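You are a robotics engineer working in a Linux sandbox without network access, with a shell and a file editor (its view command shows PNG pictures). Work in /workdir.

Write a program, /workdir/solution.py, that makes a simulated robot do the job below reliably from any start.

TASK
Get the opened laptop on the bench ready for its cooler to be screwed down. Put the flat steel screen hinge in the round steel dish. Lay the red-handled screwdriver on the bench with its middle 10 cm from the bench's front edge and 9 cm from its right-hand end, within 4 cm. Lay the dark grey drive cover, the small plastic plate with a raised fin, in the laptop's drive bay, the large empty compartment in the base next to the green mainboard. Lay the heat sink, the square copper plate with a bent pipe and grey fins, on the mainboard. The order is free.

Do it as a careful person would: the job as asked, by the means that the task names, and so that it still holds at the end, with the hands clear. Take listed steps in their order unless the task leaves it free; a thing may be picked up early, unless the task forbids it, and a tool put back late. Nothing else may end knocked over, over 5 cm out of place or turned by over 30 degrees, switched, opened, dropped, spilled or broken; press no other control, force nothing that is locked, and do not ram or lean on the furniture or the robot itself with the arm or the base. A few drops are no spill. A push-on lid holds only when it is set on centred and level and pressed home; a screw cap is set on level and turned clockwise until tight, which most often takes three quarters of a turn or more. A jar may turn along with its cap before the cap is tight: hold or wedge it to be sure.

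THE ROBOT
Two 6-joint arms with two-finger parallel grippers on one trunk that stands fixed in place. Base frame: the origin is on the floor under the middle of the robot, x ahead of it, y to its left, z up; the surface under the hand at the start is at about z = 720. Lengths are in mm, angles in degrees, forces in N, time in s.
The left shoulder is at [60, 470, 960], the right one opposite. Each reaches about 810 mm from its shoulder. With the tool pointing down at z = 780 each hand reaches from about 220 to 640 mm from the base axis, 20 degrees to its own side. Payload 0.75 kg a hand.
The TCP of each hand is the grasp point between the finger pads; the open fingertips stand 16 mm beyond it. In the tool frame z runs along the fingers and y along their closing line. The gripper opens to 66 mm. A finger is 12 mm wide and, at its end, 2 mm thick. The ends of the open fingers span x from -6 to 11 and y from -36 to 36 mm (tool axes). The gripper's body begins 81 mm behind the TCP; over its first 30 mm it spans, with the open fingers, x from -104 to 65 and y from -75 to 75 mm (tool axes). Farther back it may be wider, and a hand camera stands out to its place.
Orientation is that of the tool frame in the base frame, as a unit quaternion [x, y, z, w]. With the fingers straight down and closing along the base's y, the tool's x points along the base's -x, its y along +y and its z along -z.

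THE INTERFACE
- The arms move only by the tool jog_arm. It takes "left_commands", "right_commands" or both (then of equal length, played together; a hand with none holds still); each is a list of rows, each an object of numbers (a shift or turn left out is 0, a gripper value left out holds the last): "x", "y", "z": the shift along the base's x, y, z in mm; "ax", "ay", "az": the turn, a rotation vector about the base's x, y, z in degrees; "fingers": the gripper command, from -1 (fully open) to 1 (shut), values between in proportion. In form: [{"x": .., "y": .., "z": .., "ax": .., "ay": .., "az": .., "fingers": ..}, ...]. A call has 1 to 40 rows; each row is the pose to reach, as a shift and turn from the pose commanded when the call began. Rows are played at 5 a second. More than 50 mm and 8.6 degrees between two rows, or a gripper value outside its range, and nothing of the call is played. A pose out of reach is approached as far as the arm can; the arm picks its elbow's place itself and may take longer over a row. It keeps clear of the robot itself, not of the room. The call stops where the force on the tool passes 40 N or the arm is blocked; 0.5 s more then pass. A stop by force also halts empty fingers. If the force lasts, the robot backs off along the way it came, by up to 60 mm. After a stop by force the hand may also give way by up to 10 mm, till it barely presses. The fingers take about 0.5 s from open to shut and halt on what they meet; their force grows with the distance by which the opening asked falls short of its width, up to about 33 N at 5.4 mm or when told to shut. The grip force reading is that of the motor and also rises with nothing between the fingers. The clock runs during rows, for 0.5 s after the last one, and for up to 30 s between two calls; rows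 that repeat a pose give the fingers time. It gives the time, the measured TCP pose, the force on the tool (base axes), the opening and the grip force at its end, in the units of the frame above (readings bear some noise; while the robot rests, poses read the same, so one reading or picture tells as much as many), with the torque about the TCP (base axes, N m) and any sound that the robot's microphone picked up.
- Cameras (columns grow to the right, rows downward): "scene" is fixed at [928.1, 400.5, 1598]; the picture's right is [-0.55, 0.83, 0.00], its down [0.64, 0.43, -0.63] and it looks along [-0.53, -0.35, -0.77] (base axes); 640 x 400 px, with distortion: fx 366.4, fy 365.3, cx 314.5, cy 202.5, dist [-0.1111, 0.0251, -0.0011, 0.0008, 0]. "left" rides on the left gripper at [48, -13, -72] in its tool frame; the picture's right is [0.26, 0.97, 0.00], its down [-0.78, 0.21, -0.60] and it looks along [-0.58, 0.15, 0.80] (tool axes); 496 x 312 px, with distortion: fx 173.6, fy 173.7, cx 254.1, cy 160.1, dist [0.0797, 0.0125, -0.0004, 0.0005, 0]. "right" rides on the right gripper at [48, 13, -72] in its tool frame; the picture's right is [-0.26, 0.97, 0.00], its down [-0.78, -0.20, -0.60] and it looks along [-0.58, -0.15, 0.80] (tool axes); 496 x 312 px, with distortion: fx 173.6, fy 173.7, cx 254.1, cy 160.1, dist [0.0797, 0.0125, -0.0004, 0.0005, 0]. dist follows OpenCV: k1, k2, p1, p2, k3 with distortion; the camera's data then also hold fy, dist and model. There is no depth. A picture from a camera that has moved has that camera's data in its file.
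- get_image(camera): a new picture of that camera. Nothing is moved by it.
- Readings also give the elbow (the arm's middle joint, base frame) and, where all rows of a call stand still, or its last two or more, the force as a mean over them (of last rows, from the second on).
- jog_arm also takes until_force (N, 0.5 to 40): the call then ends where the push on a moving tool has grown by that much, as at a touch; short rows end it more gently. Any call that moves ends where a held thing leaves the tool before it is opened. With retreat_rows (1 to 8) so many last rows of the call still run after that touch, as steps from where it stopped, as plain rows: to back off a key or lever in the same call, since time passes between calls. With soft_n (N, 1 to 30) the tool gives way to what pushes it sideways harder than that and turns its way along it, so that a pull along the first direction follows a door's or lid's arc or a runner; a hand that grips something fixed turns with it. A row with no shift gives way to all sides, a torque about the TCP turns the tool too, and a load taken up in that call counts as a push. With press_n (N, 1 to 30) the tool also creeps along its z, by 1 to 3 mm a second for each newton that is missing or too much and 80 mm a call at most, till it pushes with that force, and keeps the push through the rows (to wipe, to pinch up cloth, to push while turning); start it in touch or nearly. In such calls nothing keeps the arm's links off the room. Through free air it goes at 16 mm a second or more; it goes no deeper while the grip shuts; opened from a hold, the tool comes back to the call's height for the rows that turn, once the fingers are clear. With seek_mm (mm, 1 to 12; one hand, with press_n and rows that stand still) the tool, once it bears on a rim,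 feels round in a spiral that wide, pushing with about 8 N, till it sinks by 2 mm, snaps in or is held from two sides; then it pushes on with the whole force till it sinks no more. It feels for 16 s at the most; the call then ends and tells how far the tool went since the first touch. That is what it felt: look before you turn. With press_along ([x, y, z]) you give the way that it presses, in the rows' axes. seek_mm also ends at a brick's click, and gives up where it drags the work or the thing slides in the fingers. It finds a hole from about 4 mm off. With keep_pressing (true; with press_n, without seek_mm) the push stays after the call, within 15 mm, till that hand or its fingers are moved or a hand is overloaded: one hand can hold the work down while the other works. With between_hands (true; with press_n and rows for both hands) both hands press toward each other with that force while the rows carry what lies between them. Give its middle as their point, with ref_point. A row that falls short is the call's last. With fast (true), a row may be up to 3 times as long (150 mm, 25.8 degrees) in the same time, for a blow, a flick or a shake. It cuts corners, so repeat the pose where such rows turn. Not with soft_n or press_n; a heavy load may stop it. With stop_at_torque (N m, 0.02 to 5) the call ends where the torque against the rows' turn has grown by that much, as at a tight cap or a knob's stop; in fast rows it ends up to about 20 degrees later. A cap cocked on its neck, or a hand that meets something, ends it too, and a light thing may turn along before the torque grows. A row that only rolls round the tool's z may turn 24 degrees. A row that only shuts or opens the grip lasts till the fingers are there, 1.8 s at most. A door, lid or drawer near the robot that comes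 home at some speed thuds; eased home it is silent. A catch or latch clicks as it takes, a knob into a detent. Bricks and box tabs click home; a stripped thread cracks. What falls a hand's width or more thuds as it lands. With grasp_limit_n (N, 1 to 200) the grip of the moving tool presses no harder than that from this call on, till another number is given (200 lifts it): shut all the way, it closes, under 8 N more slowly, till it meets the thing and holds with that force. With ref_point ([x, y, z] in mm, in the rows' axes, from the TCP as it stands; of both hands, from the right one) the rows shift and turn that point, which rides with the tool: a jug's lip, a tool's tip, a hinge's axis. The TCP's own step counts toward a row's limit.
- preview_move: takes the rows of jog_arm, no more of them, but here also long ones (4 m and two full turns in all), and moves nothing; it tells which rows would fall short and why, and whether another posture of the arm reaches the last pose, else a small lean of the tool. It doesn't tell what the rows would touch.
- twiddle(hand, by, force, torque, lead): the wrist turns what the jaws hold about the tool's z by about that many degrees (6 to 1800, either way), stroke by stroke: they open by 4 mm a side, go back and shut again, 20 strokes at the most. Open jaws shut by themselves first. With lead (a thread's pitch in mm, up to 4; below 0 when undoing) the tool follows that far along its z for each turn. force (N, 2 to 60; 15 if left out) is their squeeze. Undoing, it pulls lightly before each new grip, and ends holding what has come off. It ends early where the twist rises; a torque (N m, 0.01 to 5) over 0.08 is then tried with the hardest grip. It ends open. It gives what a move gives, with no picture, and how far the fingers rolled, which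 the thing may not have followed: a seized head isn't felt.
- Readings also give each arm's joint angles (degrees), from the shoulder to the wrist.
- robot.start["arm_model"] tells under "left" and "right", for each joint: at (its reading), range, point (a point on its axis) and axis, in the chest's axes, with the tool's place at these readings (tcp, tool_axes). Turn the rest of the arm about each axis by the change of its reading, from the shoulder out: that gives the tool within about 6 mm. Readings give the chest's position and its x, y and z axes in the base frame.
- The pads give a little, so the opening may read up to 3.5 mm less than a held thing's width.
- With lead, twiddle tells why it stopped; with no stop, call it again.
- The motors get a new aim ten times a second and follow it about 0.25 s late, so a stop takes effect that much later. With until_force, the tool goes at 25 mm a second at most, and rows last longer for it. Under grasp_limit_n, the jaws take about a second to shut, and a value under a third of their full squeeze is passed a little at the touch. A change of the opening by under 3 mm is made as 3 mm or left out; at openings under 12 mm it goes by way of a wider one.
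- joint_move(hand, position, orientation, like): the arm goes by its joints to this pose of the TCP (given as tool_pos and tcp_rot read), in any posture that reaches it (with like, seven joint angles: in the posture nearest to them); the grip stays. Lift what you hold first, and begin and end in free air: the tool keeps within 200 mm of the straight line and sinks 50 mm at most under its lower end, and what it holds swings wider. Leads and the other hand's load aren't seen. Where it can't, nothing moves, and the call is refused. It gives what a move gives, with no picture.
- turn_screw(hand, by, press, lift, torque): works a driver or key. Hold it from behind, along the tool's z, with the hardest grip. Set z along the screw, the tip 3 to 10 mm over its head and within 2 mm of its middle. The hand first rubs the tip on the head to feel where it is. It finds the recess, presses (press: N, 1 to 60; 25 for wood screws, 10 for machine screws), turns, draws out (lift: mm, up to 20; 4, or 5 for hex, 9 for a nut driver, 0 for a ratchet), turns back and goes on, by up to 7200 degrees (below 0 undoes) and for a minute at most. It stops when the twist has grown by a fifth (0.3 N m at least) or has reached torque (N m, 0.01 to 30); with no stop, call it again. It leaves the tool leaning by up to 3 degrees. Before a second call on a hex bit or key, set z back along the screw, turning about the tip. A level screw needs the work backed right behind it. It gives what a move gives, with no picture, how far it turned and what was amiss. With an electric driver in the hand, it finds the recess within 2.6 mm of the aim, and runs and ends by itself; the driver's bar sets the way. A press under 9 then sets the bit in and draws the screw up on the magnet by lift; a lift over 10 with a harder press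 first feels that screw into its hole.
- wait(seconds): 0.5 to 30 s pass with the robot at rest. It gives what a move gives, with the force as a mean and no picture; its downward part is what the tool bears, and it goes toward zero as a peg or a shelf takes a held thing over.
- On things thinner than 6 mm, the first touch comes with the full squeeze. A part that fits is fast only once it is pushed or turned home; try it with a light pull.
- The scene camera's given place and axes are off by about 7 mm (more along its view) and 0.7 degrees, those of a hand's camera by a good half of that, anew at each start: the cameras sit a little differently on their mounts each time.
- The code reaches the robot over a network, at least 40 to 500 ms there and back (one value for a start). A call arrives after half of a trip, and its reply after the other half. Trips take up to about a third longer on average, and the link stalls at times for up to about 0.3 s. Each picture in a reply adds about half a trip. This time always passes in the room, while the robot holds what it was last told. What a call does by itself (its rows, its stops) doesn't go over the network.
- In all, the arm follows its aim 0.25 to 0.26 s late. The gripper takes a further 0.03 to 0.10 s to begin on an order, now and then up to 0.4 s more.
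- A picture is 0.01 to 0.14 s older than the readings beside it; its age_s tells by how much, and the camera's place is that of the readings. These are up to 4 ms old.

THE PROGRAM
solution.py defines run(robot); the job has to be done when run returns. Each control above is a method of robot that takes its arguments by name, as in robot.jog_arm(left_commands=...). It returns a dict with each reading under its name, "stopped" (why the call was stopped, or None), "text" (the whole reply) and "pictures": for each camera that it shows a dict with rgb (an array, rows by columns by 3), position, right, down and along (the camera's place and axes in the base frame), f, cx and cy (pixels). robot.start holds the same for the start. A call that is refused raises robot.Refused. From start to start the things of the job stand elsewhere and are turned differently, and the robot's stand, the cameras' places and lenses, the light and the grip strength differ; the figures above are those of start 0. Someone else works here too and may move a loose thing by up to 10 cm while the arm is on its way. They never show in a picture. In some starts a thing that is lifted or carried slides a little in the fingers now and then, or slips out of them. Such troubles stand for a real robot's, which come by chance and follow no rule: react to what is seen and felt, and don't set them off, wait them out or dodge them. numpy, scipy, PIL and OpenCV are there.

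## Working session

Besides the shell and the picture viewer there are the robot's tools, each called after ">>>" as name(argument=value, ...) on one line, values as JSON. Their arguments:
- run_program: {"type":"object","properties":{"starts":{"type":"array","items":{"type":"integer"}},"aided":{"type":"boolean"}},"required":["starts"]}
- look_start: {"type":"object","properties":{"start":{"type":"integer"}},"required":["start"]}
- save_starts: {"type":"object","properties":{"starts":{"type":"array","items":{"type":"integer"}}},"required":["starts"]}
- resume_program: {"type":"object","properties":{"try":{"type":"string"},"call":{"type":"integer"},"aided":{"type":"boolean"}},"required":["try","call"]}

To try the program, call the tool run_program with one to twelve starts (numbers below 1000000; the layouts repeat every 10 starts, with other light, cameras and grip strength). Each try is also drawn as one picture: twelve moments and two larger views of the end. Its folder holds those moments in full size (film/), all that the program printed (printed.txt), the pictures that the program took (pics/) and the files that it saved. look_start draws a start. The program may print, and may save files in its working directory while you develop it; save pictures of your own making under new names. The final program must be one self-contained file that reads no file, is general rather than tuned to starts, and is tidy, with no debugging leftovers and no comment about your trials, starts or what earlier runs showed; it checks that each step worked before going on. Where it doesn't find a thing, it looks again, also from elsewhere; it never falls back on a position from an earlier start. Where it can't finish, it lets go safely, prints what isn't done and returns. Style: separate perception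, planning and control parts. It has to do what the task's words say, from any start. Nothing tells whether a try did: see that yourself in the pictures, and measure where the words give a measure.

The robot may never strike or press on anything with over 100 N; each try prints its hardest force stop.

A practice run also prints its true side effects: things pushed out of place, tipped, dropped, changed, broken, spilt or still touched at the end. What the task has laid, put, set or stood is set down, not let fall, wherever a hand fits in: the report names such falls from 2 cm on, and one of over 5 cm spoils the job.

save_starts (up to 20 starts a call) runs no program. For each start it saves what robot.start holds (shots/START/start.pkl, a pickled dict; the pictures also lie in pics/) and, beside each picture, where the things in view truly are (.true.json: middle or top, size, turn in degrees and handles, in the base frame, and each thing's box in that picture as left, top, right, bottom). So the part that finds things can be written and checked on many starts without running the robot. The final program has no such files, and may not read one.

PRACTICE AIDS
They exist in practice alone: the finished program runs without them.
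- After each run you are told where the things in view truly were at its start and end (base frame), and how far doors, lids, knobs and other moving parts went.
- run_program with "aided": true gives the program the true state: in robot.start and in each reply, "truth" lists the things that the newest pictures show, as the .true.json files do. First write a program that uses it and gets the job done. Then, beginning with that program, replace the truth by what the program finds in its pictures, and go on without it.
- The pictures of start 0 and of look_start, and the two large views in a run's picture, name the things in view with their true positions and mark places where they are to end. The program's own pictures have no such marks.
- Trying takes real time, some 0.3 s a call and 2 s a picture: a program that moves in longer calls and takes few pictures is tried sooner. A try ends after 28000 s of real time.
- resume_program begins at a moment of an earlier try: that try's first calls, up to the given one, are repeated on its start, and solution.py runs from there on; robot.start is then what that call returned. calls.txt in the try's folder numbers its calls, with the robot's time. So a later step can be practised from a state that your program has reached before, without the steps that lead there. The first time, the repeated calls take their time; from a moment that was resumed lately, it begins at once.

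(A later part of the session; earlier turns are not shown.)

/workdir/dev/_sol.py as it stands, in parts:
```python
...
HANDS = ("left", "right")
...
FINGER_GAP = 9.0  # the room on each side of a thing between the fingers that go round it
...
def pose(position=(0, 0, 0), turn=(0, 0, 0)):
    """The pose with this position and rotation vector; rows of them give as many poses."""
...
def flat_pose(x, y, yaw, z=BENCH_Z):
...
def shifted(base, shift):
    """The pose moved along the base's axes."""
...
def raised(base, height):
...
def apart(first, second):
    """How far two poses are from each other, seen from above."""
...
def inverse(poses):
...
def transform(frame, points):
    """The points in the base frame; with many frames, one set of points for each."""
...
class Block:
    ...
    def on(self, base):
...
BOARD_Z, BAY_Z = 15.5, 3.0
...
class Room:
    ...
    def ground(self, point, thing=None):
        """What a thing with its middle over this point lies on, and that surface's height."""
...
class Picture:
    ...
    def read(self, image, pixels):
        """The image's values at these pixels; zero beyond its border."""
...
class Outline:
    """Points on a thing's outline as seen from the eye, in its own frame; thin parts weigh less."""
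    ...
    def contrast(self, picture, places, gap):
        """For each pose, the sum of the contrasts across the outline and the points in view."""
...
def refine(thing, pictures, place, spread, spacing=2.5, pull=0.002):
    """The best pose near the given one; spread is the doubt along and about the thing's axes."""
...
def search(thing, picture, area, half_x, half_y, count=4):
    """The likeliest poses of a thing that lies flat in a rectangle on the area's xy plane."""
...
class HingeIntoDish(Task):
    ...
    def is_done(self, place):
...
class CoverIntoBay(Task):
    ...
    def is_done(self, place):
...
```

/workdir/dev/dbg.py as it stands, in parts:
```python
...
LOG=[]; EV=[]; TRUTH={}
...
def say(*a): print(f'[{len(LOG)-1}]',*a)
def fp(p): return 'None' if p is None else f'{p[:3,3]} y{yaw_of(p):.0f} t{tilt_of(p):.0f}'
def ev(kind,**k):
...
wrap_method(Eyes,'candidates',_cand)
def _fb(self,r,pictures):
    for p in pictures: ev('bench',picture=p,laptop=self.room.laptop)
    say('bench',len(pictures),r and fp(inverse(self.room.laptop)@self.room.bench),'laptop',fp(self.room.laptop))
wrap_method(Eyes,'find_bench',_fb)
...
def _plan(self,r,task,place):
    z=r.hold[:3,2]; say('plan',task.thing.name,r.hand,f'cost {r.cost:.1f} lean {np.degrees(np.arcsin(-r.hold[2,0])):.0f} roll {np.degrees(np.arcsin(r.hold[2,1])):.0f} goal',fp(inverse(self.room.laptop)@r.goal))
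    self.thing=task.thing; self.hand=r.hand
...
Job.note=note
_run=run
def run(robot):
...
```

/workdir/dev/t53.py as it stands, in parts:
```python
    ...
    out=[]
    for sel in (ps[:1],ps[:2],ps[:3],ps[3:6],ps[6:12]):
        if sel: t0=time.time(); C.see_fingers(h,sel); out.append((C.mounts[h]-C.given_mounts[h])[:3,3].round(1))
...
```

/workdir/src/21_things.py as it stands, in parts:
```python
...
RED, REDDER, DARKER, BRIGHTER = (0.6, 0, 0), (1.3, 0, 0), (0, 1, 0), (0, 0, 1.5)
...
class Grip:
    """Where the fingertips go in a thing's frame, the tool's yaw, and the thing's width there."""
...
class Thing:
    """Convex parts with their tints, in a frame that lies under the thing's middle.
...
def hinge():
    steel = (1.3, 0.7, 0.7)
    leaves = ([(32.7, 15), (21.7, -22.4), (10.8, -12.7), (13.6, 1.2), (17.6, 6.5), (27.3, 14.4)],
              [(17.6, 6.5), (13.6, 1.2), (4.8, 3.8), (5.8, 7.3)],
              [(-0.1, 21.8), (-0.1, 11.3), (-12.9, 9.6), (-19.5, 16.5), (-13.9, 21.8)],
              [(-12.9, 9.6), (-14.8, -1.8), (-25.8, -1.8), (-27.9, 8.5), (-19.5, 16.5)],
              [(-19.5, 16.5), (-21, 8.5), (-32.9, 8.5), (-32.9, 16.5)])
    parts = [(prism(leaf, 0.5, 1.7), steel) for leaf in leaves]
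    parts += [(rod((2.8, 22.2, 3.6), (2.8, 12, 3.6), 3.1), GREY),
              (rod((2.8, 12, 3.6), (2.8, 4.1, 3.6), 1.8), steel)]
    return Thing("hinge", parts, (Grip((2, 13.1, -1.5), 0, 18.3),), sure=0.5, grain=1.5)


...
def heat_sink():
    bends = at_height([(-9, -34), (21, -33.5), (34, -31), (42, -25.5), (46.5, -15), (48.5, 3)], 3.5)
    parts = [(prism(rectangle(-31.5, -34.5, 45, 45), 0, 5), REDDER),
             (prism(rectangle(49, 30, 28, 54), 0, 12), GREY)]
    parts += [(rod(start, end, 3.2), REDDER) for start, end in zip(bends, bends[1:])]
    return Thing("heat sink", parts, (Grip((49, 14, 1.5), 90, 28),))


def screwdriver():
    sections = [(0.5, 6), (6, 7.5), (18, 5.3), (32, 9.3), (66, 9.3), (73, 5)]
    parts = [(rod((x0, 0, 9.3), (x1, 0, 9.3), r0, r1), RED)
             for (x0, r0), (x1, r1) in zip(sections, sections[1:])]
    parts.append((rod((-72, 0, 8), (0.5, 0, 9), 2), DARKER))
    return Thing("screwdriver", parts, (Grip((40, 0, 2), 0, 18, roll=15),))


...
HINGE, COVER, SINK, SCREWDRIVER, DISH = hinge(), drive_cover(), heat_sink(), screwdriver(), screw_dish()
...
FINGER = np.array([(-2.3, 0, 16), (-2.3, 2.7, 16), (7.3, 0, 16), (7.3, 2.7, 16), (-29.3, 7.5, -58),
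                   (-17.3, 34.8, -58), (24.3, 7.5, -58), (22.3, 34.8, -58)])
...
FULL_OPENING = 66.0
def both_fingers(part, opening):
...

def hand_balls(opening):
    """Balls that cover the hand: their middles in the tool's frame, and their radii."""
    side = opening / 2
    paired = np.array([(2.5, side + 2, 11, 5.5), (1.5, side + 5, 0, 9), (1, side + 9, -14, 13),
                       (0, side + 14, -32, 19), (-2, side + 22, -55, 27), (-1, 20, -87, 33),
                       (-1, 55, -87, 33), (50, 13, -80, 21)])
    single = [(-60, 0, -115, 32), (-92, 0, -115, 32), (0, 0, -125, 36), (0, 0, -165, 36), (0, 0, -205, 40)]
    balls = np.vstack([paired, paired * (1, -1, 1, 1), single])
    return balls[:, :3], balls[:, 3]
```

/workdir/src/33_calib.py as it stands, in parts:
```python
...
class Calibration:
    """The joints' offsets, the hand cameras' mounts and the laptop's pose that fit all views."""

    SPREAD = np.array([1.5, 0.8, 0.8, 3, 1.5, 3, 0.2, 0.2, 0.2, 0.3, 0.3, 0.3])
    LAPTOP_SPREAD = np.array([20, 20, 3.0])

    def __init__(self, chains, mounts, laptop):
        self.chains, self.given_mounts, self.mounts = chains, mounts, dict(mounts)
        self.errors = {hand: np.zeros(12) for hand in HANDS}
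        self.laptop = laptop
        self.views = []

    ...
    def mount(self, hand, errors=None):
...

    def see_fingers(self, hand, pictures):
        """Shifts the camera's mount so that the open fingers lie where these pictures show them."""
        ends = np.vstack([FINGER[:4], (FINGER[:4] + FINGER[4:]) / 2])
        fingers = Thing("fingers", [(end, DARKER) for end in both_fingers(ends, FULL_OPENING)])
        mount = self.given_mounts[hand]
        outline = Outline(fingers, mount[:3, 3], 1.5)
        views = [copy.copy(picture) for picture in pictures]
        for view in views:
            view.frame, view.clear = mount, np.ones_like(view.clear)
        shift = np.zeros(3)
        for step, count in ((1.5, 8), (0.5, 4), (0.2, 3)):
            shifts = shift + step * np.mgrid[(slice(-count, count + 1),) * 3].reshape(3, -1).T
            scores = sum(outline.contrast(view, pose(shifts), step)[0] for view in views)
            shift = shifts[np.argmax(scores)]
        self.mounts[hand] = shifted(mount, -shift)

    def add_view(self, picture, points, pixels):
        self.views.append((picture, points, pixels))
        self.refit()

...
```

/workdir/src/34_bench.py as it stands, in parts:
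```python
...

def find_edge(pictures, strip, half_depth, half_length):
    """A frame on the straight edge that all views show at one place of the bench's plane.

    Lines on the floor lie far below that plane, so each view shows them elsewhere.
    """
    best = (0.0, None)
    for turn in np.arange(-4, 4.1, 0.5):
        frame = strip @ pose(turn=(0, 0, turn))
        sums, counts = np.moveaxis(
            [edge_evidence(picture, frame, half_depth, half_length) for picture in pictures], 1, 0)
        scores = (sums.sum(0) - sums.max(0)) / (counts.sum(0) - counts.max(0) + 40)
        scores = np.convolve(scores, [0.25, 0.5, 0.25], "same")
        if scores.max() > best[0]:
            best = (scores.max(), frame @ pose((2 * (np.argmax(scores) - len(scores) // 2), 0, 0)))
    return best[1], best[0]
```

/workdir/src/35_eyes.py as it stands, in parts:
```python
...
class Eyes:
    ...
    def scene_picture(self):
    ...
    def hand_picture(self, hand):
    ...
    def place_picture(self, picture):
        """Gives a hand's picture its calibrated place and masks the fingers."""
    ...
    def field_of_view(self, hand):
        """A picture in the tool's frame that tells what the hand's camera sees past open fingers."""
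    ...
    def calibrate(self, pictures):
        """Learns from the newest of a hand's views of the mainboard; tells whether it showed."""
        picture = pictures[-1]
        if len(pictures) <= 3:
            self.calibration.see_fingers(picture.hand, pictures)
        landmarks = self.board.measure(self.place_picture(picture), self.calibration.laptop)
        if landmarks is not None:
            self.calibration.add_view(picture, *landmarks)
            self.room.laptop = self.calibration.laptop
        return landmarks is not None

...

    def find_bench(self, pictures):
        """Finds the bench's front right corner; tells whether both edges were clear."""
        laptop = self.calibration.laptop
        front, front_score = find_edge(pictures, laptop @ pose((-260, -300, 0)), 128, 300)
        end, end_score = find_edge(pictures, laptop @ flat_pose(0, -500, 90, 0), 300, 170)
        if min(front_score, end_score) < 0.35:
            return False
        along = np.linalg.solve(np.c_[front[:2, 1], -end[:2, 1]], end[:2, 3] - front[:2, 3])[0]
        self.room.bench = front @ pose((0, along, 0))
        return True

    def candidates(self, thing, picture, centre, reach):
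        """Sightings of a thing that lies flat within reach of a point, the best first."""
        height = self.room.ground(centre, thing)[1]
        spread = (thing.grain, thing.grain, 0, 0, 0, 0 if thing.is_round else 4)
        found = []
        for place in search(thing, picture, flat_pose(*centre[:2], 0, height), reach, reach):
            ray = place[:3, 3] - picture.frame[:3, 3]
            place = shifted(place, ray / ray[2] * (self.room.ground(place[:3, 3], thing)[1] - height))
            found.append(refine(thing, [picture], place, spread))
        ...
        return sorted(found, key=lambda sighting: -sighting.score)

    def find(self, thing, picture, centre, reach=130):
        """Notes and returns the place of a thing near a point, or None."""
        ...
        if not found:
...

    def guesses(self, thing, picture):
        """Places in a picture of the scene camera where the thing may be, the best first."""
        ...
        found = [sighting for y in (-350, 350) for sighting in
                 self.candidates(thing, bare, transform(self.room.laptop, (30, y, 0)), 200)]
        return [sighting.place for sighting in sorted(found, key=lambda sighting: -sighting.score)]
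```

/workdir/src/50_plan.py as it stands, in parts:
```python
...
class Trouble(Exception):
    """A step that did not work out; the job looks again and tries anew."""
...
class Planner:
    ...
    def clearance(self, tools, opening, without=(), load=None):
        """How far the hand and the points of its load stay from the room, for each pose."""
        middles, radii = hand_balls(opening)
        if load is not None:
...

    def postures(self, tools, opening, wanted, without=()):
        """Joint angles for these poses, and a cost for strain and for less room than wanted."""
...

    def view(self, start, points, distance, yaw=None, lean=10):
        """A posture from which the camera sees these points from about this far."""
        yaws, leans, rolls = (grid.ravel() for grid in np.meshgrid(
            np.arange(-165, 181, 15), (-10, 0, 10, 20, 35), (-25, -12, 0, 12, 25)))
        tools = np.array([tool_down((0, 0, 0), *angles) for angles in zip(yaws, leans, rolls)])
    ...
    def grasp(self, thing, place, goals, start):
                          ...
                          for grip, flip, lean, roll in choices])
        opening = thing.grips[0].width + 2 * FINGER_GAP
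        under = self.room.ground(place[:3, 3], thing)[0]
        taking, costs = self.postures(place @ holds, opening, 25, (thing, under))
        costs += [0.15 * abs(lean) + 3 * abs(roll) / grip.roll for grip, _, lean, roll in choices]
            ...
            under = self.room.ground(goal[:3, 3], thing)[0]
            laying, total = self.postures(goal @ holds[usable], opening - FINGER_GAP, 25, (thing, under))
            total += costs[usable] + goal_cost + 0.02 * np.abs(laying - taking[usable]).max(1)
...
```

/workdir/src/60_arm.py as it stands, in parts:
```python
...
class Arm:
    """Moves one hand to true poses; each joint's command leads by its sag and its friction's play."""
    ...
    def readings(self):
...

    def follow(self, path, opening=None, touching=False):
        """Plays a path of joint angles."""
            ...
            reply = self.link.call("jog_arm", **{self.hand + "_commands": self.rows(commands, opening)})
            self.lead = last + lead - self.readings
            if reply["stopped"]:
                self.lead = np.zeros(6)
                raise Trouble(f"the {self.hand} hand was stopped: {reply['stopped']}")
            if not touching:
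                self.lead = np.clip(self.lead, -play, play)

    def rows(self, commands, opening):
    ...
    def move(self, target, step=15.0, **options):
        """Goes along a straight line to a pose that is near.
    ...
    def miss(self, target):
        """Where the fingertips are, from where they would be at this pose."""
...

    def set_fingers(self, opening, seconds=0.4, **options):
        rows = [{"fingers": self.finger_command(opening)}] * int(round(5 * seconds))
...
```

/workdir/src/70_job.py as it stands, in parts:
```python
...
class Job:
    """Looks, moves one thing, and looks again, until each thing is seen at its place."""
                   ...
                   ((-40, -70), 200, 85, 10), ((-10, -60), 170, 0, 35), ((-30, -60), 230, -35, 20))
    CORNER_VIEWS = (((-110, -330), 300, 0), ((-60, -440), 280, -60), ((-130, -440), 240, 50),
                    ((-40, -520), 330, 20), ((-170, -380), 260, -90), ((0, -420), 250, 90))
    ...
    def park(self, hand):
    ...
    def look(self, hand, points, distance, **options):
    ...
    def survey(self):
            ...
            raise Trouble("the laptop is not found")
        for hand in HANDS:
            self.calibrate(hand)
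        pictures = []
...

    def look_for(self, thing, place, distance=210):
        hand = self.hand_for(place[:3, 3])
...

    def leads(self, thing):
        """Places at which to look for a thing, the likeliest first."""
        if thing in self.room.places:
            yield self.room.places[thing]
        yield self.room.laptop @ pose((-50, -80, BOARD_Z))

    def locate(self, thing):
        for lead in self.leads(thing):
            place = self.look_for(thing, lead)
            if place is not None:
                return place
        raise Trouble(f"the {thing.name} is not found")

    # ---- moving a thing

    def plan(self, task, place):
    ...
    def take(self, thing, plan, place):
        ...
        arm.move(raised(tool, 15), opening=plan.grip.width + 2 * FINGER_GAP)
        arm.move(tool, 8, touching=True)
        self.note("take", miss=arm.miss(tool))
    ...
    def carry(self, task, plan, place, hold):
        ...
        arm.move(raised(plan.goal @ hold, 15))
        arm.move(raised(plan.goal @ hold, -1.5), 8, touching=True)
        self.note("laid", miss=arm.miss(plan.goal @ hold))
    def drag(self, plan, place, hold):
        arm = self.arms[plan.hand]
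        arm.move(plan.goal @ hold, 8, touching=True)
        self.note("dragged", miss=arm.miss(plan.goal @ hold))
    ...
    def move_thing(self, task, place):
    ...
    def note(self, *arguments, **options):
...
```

View /workdir/dev/m.png

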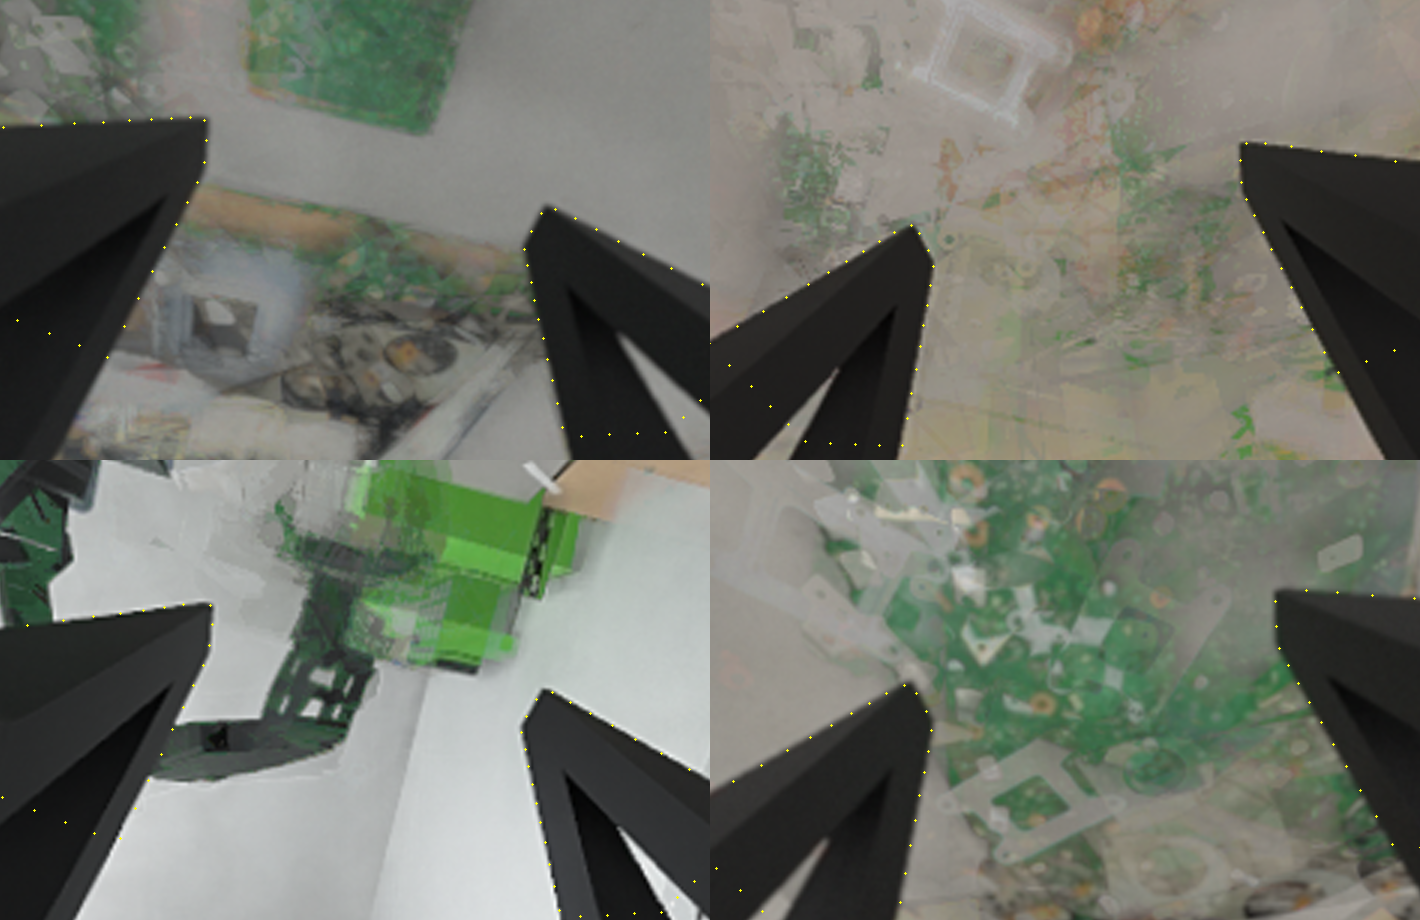

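```bash
cd /workdir; python3 - <<'EOF'
import re
def sub(path,old,new,count=1):
    s=open(path).read(); assert old in s,(path,old); open(path,'w').write(s.replace(old,new,count))
def between(path,a,b,new):
    s=open(path).read(); i=s.index(a); j=s.index(b,i) if b else len(s); open(path,'w').write(s[:i]+new+s[j:])
between('src/33_calib.py','    def see_fingers','    def add_view','''    def see_fingers(self, hand, pictures):
        """Shifts the camera's mount so that the open fingers lie where these pictures show them."""
        view = copy.copy(pictures[0])
        view.frame, view.clear = self.given_mounts[hand], np.ones_like(view.clear)
        view.tints = np.percentile([picture.tints for picture in pictures], 25, axis=0).astype(np.float32)
        fingers = Thing("fingers", [(finger, DARKER) for finger in both_fingers(FINGER, FULL_OPENING)])
        outline = Outline(fingers, view.frame[:3, 3], 1.5)
        outline.weights = 1.0 * (outline.points[:, 2] > -20)
        shift = np.zeros(3)
        for step, count in ((1.5, 8), (0.5, 4), (0.2, 3)):
            shifts = shift + step * np.mgrid[(slice(-count, count + 1),) * 3].reshape(3, -1).T
            shift = shifts[np.argmax(outline.contrast(view, pose(shifts), step)[0])]
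        self.mounts[hand] = shifted(view.frame, -shift)

''')
sub('src/33_calib.py','0.2, 0.2, 0.2, 0.3, 0.3, 0.3]','0.3, 0.3, 0.4, 0.4, 0.4, 0.4]')
sub('src/35_eyes.py','''        if len(pictures) <= 3:
            self.calibration''','''        if len(pictures) in (2, 4, 7):
            self.calibration''')
between('src/35_eyes.py','    def find_bench','    def candidates','''    def find_bench(self, near, others):
        """Finds the bench's front right corner; tells whether both edges were clear.

        All pictures give the front edge's direction, those near the corner its place.
        """
        laptop = self.calibration.laptop
        near, others = ([self.place_picture(picture) for picture in group] for group in (near, others))
        front = find_edge(near + others, laptop @ pose((-260, -200, 0)), 128, 400, np.arange(-6, 6.1, 0.5))[0]
        end, end_score = find_edge(near, front @ flat_pose(180, -300, 90, 0), 300, 170)
        corner, front_score = find_edge(near, end @ flat_pose(110, 180, -90, 0), 14, 110)
        if min(front_score, end_score) < 0.3:
            return False
        self.room.bench = corner @ pose((0, -110, 0))
        return True

''')
sub('src/34_bench.py','''def find_edge(pictures, strip, half_depth, half_length):''','''def find_edge(pictures, strip, half_depth, half_length, turns=(0,)):''')
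sub('src/34_bench.py','best = (0.0, None)\n    for turn in np.arange(-4, 4.1, 0.5):','best = (0.0, strip)\n    for turn in turns:')
between('src/35_eyes.py','    def candidates','    def find(','''    def candidates(self, thing, picture, centre, reach, lenience=1.0):
        """Sightings of a thing that lies flat within reach of a point, the best first."""
        height = self.room.ground(centre, thing)[1]
        spread = (thing.grain, thing.grain, 0, 0, 0, 0 if thing.is_round else 4)
        found = []
        for place in search(thing, picture, flat_pose(*centre[:2], 0, height), reach, reach):
            ray = place[:3, 3] - picture.frame[:3, 3]
            place = shifted(place, ray / ray[2] * (self.room.ground(place[:3, 3], thing)[1] - height))
            found.append(refine(thing, [picture], place, spread))
        found = [sighting for sighting in found
                 if sighting.quality > lenience * thing.sure and sighting.share > 0.25]
        return sorted(found, key=lambda sighting: -sighting.score)

''')
sub('src/35_eyes.py',"transform(self.room.laptop, (30, y, 0)), 200)]","transform(self.room.laptop, (30, y, 0)), 200, 0.8)]")
sub('src/21_things.py','steel = (1.3, 0.7, 0.7)','steel = REDDER')
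sub('src/21_things.py','''(Grip((49, 14, 1.5), 90, 28),))''','''grips)''')
sub('src/21_things.py','''    return Thing("heat sink"''','''    grips = (Grip((49, 14, 1), 90, 28), Grip((-22, -34.5, -1), 0, 45), Grip((15, -33.5, -1), 0, 6.4))
    return Thing("heat sink"''')
sub('src/21_things.py',"Grip((40, 0, 2), 0, 18, roll=15)","Grip((40, 0, 1), 0, 18, roll=15)")
sub('src/50_plan.py',"yaw=None, lean=10)","yaw=None, lean=-10)")
sub('src/50_plan.py',"(-10, 0, 10, 20, 35)","(-20, -10, 0, 10, 20, 35)")
sub('src/50_plan.py',"        opening = thing.grips[0].width + 2 * FINGER_GAP\n","        openings = np.array([grip.width + 2 * FINGER_GAP for grip, _, _, _ in choices])\n")
sub('src/50_plan.py',"self.postures(place @ holds, opening, 25","self.postures(place @ holds, openings, 25")
sub('src/50_plan.py',"self.postures(goal @ holds[usable], opening - FINGER_GAP, 25","self.postures(goal @ holds[usable], openings[usable] - FINGER_GAP, 25")
between('src/50_plan.py','        middles, radii = hand_balls','    def postures','''        middles = HAND_BALLS[:, :3] + HAND_BALLS[:, 4:] * np.multiply.outer(opening, (0, 0.5, 0))[..., None, :]
        clearance = (self.room.distance(transform(tools, middles), without) - HAND_BALLS[:, 3]).min(-1)
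        if load is None:
            return clearance
        return np.minimum(clearance, self.room.distance(transform(tools, load), without).min(-1))

''')
between('src/21_things.py','def hand_balls',None,'''# Balls that cover the hand: the middle in the tool's frame, the radius, and the finger it rides on.
HAND_BALLS = np.array([
    (2.5, 2, 11, 5.5, 1), (1.5, 5, 0, 9, 1), (1, 9, -14, 13, 1), (0, 14, -32, 19, 1), (-2, 22, -55, 27, 1),
    (-1, 20, -87, 33, 0), (-1, 55, -87, 33, 0), (50, 13, -80, 21, 0), (-60, 0, -115, 32, 0),
    (-92, 0, -115, 32, 0), (0, 0, -125, 36, 0), (0, 0, -165, 36, 0), (0, 0, -205, 40, 0)])
HAND_BALLS = np.unique(np.vstack([HAND_BALLS, HAND_BALLS * (1, -1, 1, 1, -1)]), axis=0)


''')
# arm
sub('src/60_arm.py','def follow(self, path, opening=None, touching=False):','def follow(self, path, opening=None):')
sub('src/60_arm.py','''            self.lead = last + lead - self.readings
''','''            self.lead = np.clip(last + lead - self.readings, -play, play)
''')
sub('src/60_arm.py','''            if not touching:
                self.lead = np.clip(self.lead, -play, play)
''','')
sub('src/60_arm.py','''    def set_fingers''','''    def lower(self, target):
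        """Goes down to a pose, pushing on against the joints' friction till it is there or bears."""
        for _ in range(3):
            before = self.miss(target)
            self.move(target, 8)
            after = self.miss(target)
            if after[2] < 1 or before[2] - after[2] < 0.4:
                break

    def set_fingers''')
sub('src/70_job.py','arm.move(tool, 8, touching=True)','arm.lower(tool)')
sub('src/70_job.py','arm.move(raised(plan.goal @ hold, -1.5), 8, touching=True)','arm.lower(raised(plan.goal @ hold, -1.5))')
sub('src/70_job.py','arm.move(plan.goal @ hold, 8, touching=True)','arm.move(plan.goal @ hold, 8)')
between('src/70_job.py','    CORNER_VIEWS','    def __init__','''    CORNER_VIEWS = (((-150, -450), 260, -50), ((-130, -470), 230, 50), ((-170, -400), 280, 0),
                    ((-40, -520), 330, 20), ((-170, -380), 260, -90), ((0, -420), 250, 90))
    SWEEP = ((-50, -80), (-20, 90), (-70, -290), (110, -290), (-70, -430), (110, -430),
             (-70, 290), (110, 290), (-70, 440), (110, 440), (-220, -100), (-220, 100))

''')
between('src/70_job.py','        for hand in HANDS:\n            self.calibrate','    def look_for','''        views = {hand: self.calibrate(hand) for hand in HANDS}
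        pictures = []
        for point, distance, yaw in self.CORNER_VIEWS:
            pictures.append(self.look("right", transform(self.room.laptop, (*point, 0)), distance, yaw=yaw))
            if len(pictures) >= 3 and self.eyes.find_bench(pictures, views["right"]):
                break
        self.park("right")
        scene = self.eyes.scene_picture()
        for thing in (DISH, SINK, COVER, SCREWDRIVER):
            for place in self.eyes.guesses(thing, scene)[:1]:
                self.room.places[thing] = place

    def calibrate(self, hand):
        """Shows a hand's camera the mainboard from many sides, at last from over its own side."""
        self.park(hand)
        pictures, good = [self.eyes.hand_picture(hand)], 0
        for point, distance, yaw, lean in self.BOARD_VIEWS:
            middle = transform(self.room.laptop, (*point, BOARD_Z))
            pictures.append(self.look(hand, middle, distance, yaw=yaw, lean=lean))
            good += self.eyes.calibrate(pictures)
            self.planners[hand].field_of_view = self.eyes.field_of_view(hand)
            if good == 6:
                break
        if good < 3:
            raise Trouble(f"the {hand} hand's camera does not make out the mainboard")
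        aside = transform(self.room.laptop, (-70, 200 if hand == "left" else -310, 0))
        pictures.append(self.look(hand, aside, 290, yaw=0, lean=0))
        self.eyes.calibrate(pictures)
        return pictures

''')
sub('src/70_job.py',"distance=210):","distance=220):")
between('src/70_job.py','    def leads','    def locate','''    def leads(self, thing):
        """Places at which to look for a thing and how far to look from, the likeliest first."""
        last = self.room.places.pop(thing, self.room.laptop @ pose((*self.SWEEP[0], BOARD_Z)))
        yield last, 220
        yield last, 320
        for hand in HANDS:
            self.park(hand)
        for place in self.eyes.guesses(thing, self.eyes.scene_picture())[:2]:
            yield place, 220
        sweep = [self.room.laptop @ pose((*point, 0)) for point in self.SWEEP]
        for place in sorted(sweep, key=lambda place: apart(place, last)):
            yield place, 280

''')
sub('src/70_job.py','''        for lead in self.leads(thing):
            place = self.look_for(thing, lead)
''','''        for lead, distance in self.leads(thing):
            place = self.look_for(thing, lead, distance)
''')
sub('dev/dbg.py','''def _fb(self,r,pictures):
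    for p in pictures: ev('bench',picture=p,laptop=self.room.laptop)
    say('bench',len(pictures),r and fp(inverse(self.room.laptop)@self.room.bench),'laptop',fp(self.room.laptop))''','''def _fb(self,r,pictures,others):
    for p in pictures: ev('bench',picture=p,laptop=self.room.laptop)
    T={t['name']:t for t in LOG[0].get('truth') or []}
    c=self.calibration
    say('bench',len(pictures),r and fp(self.room.bench),'laptop',fp(self.room.laptop),'T',T and T['opened laptop']['centre'],[(c.mount(h)-c.given_mounts[h])[:3,3] for h in HANDS],[c.errors[h][6:9] for h in HANDS])''')
sub('dev/dbg.py','''    z=r.hold[:3,2]; say('plan',task.thing.name,r.hand,''','''    z=r.hold[:3,2]; say('plan',task.thing.name,r.hand,f'w{r.grip.width}',''')
sub('dev/dbg.py','_run=run','''_follow=Arm.follow
def follow(self,path,*a,**k):
    q0=self.joints; l0=self.lead
    try: _follow(self,path,*a,**k)
    finally: ev('follow',hand=self.hand,q0=q0,lead=l0,path=path,q1=self.joints,force=self.link.readings[self.hand+'_contact_force'])
Arm.follow=follow
_run=run''')
EOF
cat > dev/x3.py <<'EOF'
def _do(self,task):
    try:
        for thing in task.needs: self.locate(thing)
        place=self.locate(task.thing)
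        if task.is_done(place): return True
        self.move_thing(task,place)
        if task.thing is HINGE:
            for yaw,d,lean in ((0,200,-10),(70,170,10),(-60,250,-10)):
                self.note('indish',picture=self.look('right',self.room.places[DISH][:3,3],d,yaw=yaw,lean=lean),expected=self.room.places[HINGE])
            return True
        return task.is_done(self.look_for(task.thing,self.room.places[task.thing]))
    except Trouble as t: print('trouble',t)
Job.do=_do
EOF
cd dev; sed -i 's/for sel in (ps\[:1\],ps\[:2\],ps\[:3\],ps\[3:6\],ps\[6:12\])/for sel in (ps[:2],ps[:4],ps[:7],ps[6:12])/' t53.py; python3 t53.py 009_start4 008_start0 007_start2; python3 t50.py | grep -v "hinge  r\|screwd\|dish"; python3 build.py dbg.py x3.py
```

```text
009_start4 left [-1.7 -2.3 -3.4] [-1.8 -2.3 -2.5] [-1.7 -2.3 -2.9] [-1.7 -2.3 -2.8] 1.7
009_start4 right [ 4.2 -0.2 -6.6] [ 4.3  0.  -6.6] [ 4.2  0.  -6.1] [ 4.3  0.  -6.3] 0.7
008_start0 left [ 3.2 -3.2 -2.4] [ 3.3 -3.3 -2.8] [ 3.2 -3.3 -2.4] [ 3.2 -3.5 -2.4] 0.8
008_start0 right [-0.3 -3.8  1.5] [-0.3 -3.8  1.8] [-0.3 -3.8  1.8] 0.7
007_start2 left [-8.5  2.   9.2] [-8.3  2.   7.9] [-8.3  2.   8.1] [-8.3  2.   8.4] 2.3
007_start2 right [-2.   0.5  1.2] [-1.7  0.5  0.5] [-1.8  0.5  1.1] [-1.8  0.7  0.9] 0.8
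0
   heat s l c  7.3 lean   8 roll   0 clr   42  92 goal [-23. -66.] 48 rows 11 15 27 zmax 83 rclr 25 J3 101 62 J6 -142 6
   drive  l c  5.1 lean -16 roll   0 clr   30  50 goal [-12.  94.] -90 rows 23 45 12 zmax 79 rclr 21 J3 92 78 J6 -100 -39 8s
1
   heat s l c  6.6 lean   0 roll   0 clr   87  81 goal [-23. -66.] 48 rows 11 18 14 zmax 82 rclr 29 J3 124 46 J6 24 5
   drive  l c  3.8 lean  -8 roll   0 clr   22  57 goal [-12.  94.] -90 rows 15 23 11 zmax 79 rclr 28 J3 87 84 J6 -93 -43 7s
2
   heat s l c  3.5 lean   0 roll   0 clr   84  81 goal [-23. -66.] 48 rows 17 8 18 zmax 82 rclr 29 J3 134 63 J6 -56 9
   drive  l c 10.6 lean   8 roll   5 clr   18  71 goal [-24. 102.] 90 rows 12 12 12 zmax 80 rclr 27 J3 108 101 J6 13 -54 9s
3
   heat s l c 14.6 lean   8 roll   0 clr   26  92 goal [-23. -66.] 48 rows 10 16 29 zmax 83 rclr 24 J3 95 43 J6 -159 2
   drive  l c 30.6 lean   0 roll  -5 clr    3  66 goal [-24. 102.] 90 rows 11 7 11 zmax 80 rclr 23 J3 45 72 J6 67 127 10s
4
   heat s l c  6.0 lean   8 roll   0 clr  103  92 goal [-23. -66.] 48 rows 15 17 19 zmax 83 rclr 29 J3 116 62 J6 -100 6
   drive  l c  1.8 lean   0 roll   0 clr   52  67 goal [-12.  94.] -90 rows 12 18 9 zmax 105 rclr 23 J3 81 91 J6 110 131 11s
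5
   heat s l c  5.4 lean   8 roll   0 clr   49  92 goal [-23. -66.] 48 rows 11 14 16 zmax 83 rclr 27 J3 102 61 J6 -90 -2
   drive  l c  7.7 lean  16 roll   0 clr   34  71 goal [-24. 102.] 90 rows 16 10 14 zmax 80 rclr 25 J3 93 84 J6 -4 -77 9s
6
   heat s l c 10.8 lean   0 roll   0 clr   82  81 goal [-23. -66.] 48 rows 14 14 29 zmax 82 rclr 30 J3 120 45 J6 -161 -2
   drive  l c 20.3 lean  24 roll   5 clr   10  77 goal [-24. 102.] 90 rows 15 14 11 zmax 80 rclr 9 J3 72 93 J6 -95 -92 8s
7
   heat s l c 14.2 lean   8 roll   0 clr   69  92 goal [-23. -66.] 48 rows 12 15 27 zmax 83 rclr 25 J3 106 43 J6 -144 2
   drive  l c  4.3 lean   0 roll   0 clr   24  64 goal [-12.  94.] -90 rows 17 8 14 zmax 80 rclr 27 J3 64 78 J6 -131 -53 8s
8
   heat s l c  7.6 lean   0 roll   5 clr   51  88 goal [-23. -66.] 48 rows 9 35 35 zmax 80 rclr 27 J3 118 51 J6 106 -85
   drive  l c  3.0 lean   0 roll   0 clr   89  66 goal [-24. 102.] 90 rows 17 17 15 zmax 80 rclr 28 J3 107 89 J6 23 -57 9s
9
   heat s l c  4.2 lean   0 roll   0 clr   97  80 goal [-23. -66.] 48 rows 14 33 31 zmax 80 rclr 27 J3 128 59 J6 82 -89
   drive  l c  3.1 lean   8 roll   0 clr   26  69 goal [-12.  94.] -90 rows 12 19 14 zmax 80 rclr 23 J3 92 110 J6 2 -71 8s
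```

```bash
cd /workdir; ls; ls src dev runs; wc -l src/* solution.py
```

```text
__pycache__
dev
pics
runs
shots
solution.py
src
start0
dev:
P007.pkl
T1.png
T3.png
T4.png
_sol.py
base.py
base2.py
build.py
dbg.py
fm_005_start0_left.npy
fm_005_start0_right.npy
fm_005_start18_left.npy
fm_005_start18_right.npy
fm_005_start2_left.npy
fm_005_start2_right.npy
fm_005_start9_left.npy
fm_005_start9_right.npy
gauge.npy
geo.py
kin.py
lib.py
m.png
m0.png
m1.png
m2.png
mont.py
proxy.py
t1.py
t10.py
t11.py
t12.py
t13.py
t2.py
t20.py
t21.py
t22.py
t23.py
t24.py
t25.py
t26.py
t27.py
t28.py
t29.py
t3.py
t30.py
t31.py
t32.py
t33.py
t34.py
t4.py
t40.py
t41.py
t42.py
t43.py
t44.py
t45.py
t5.py
t50.py
t51.py
t52.py
t53.py
t54.py
t6.py
t7.py
t8.py
t9.py
ve.py
views.pkl
views1.pkl
views2.pkl
views3.pkl
views4.pkl
x1.py
x2.py
x3.py

runs:
002_start1
003_start0
004_start0
005_start0
005_start18
005_start2
005_start9
006_start0
006_start3
007_start2
008_start0
009_start4

src:
00_head.py
10_geometry.py
20_shapes.py
21_things.py
22_room.py
30_picture.py
31_board.py
32_outline.py
33_calib.py
34_bench.py
35_eyes.py
50_plan.py
51_tasks.py
60_arm.py
70_job.py
    23 src/00_head.py
   207 src/10_geometry.py
    40 src/20_shapes.py
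   113 src/21_things.py
    27 src/22_room.py
   111 src/30_picture.py
   113 src/31_board.py
   150 src/32_outline.py
    70 src/33_calib.py
    30 src/34_bench.py
   125 src/35_eyes.py
   123 src/50_plan.py
    97 src/51_tasks.py
   135 src/60_arm.py
   226 src/70_job.py
  1674 solution.py
  3264 total
```

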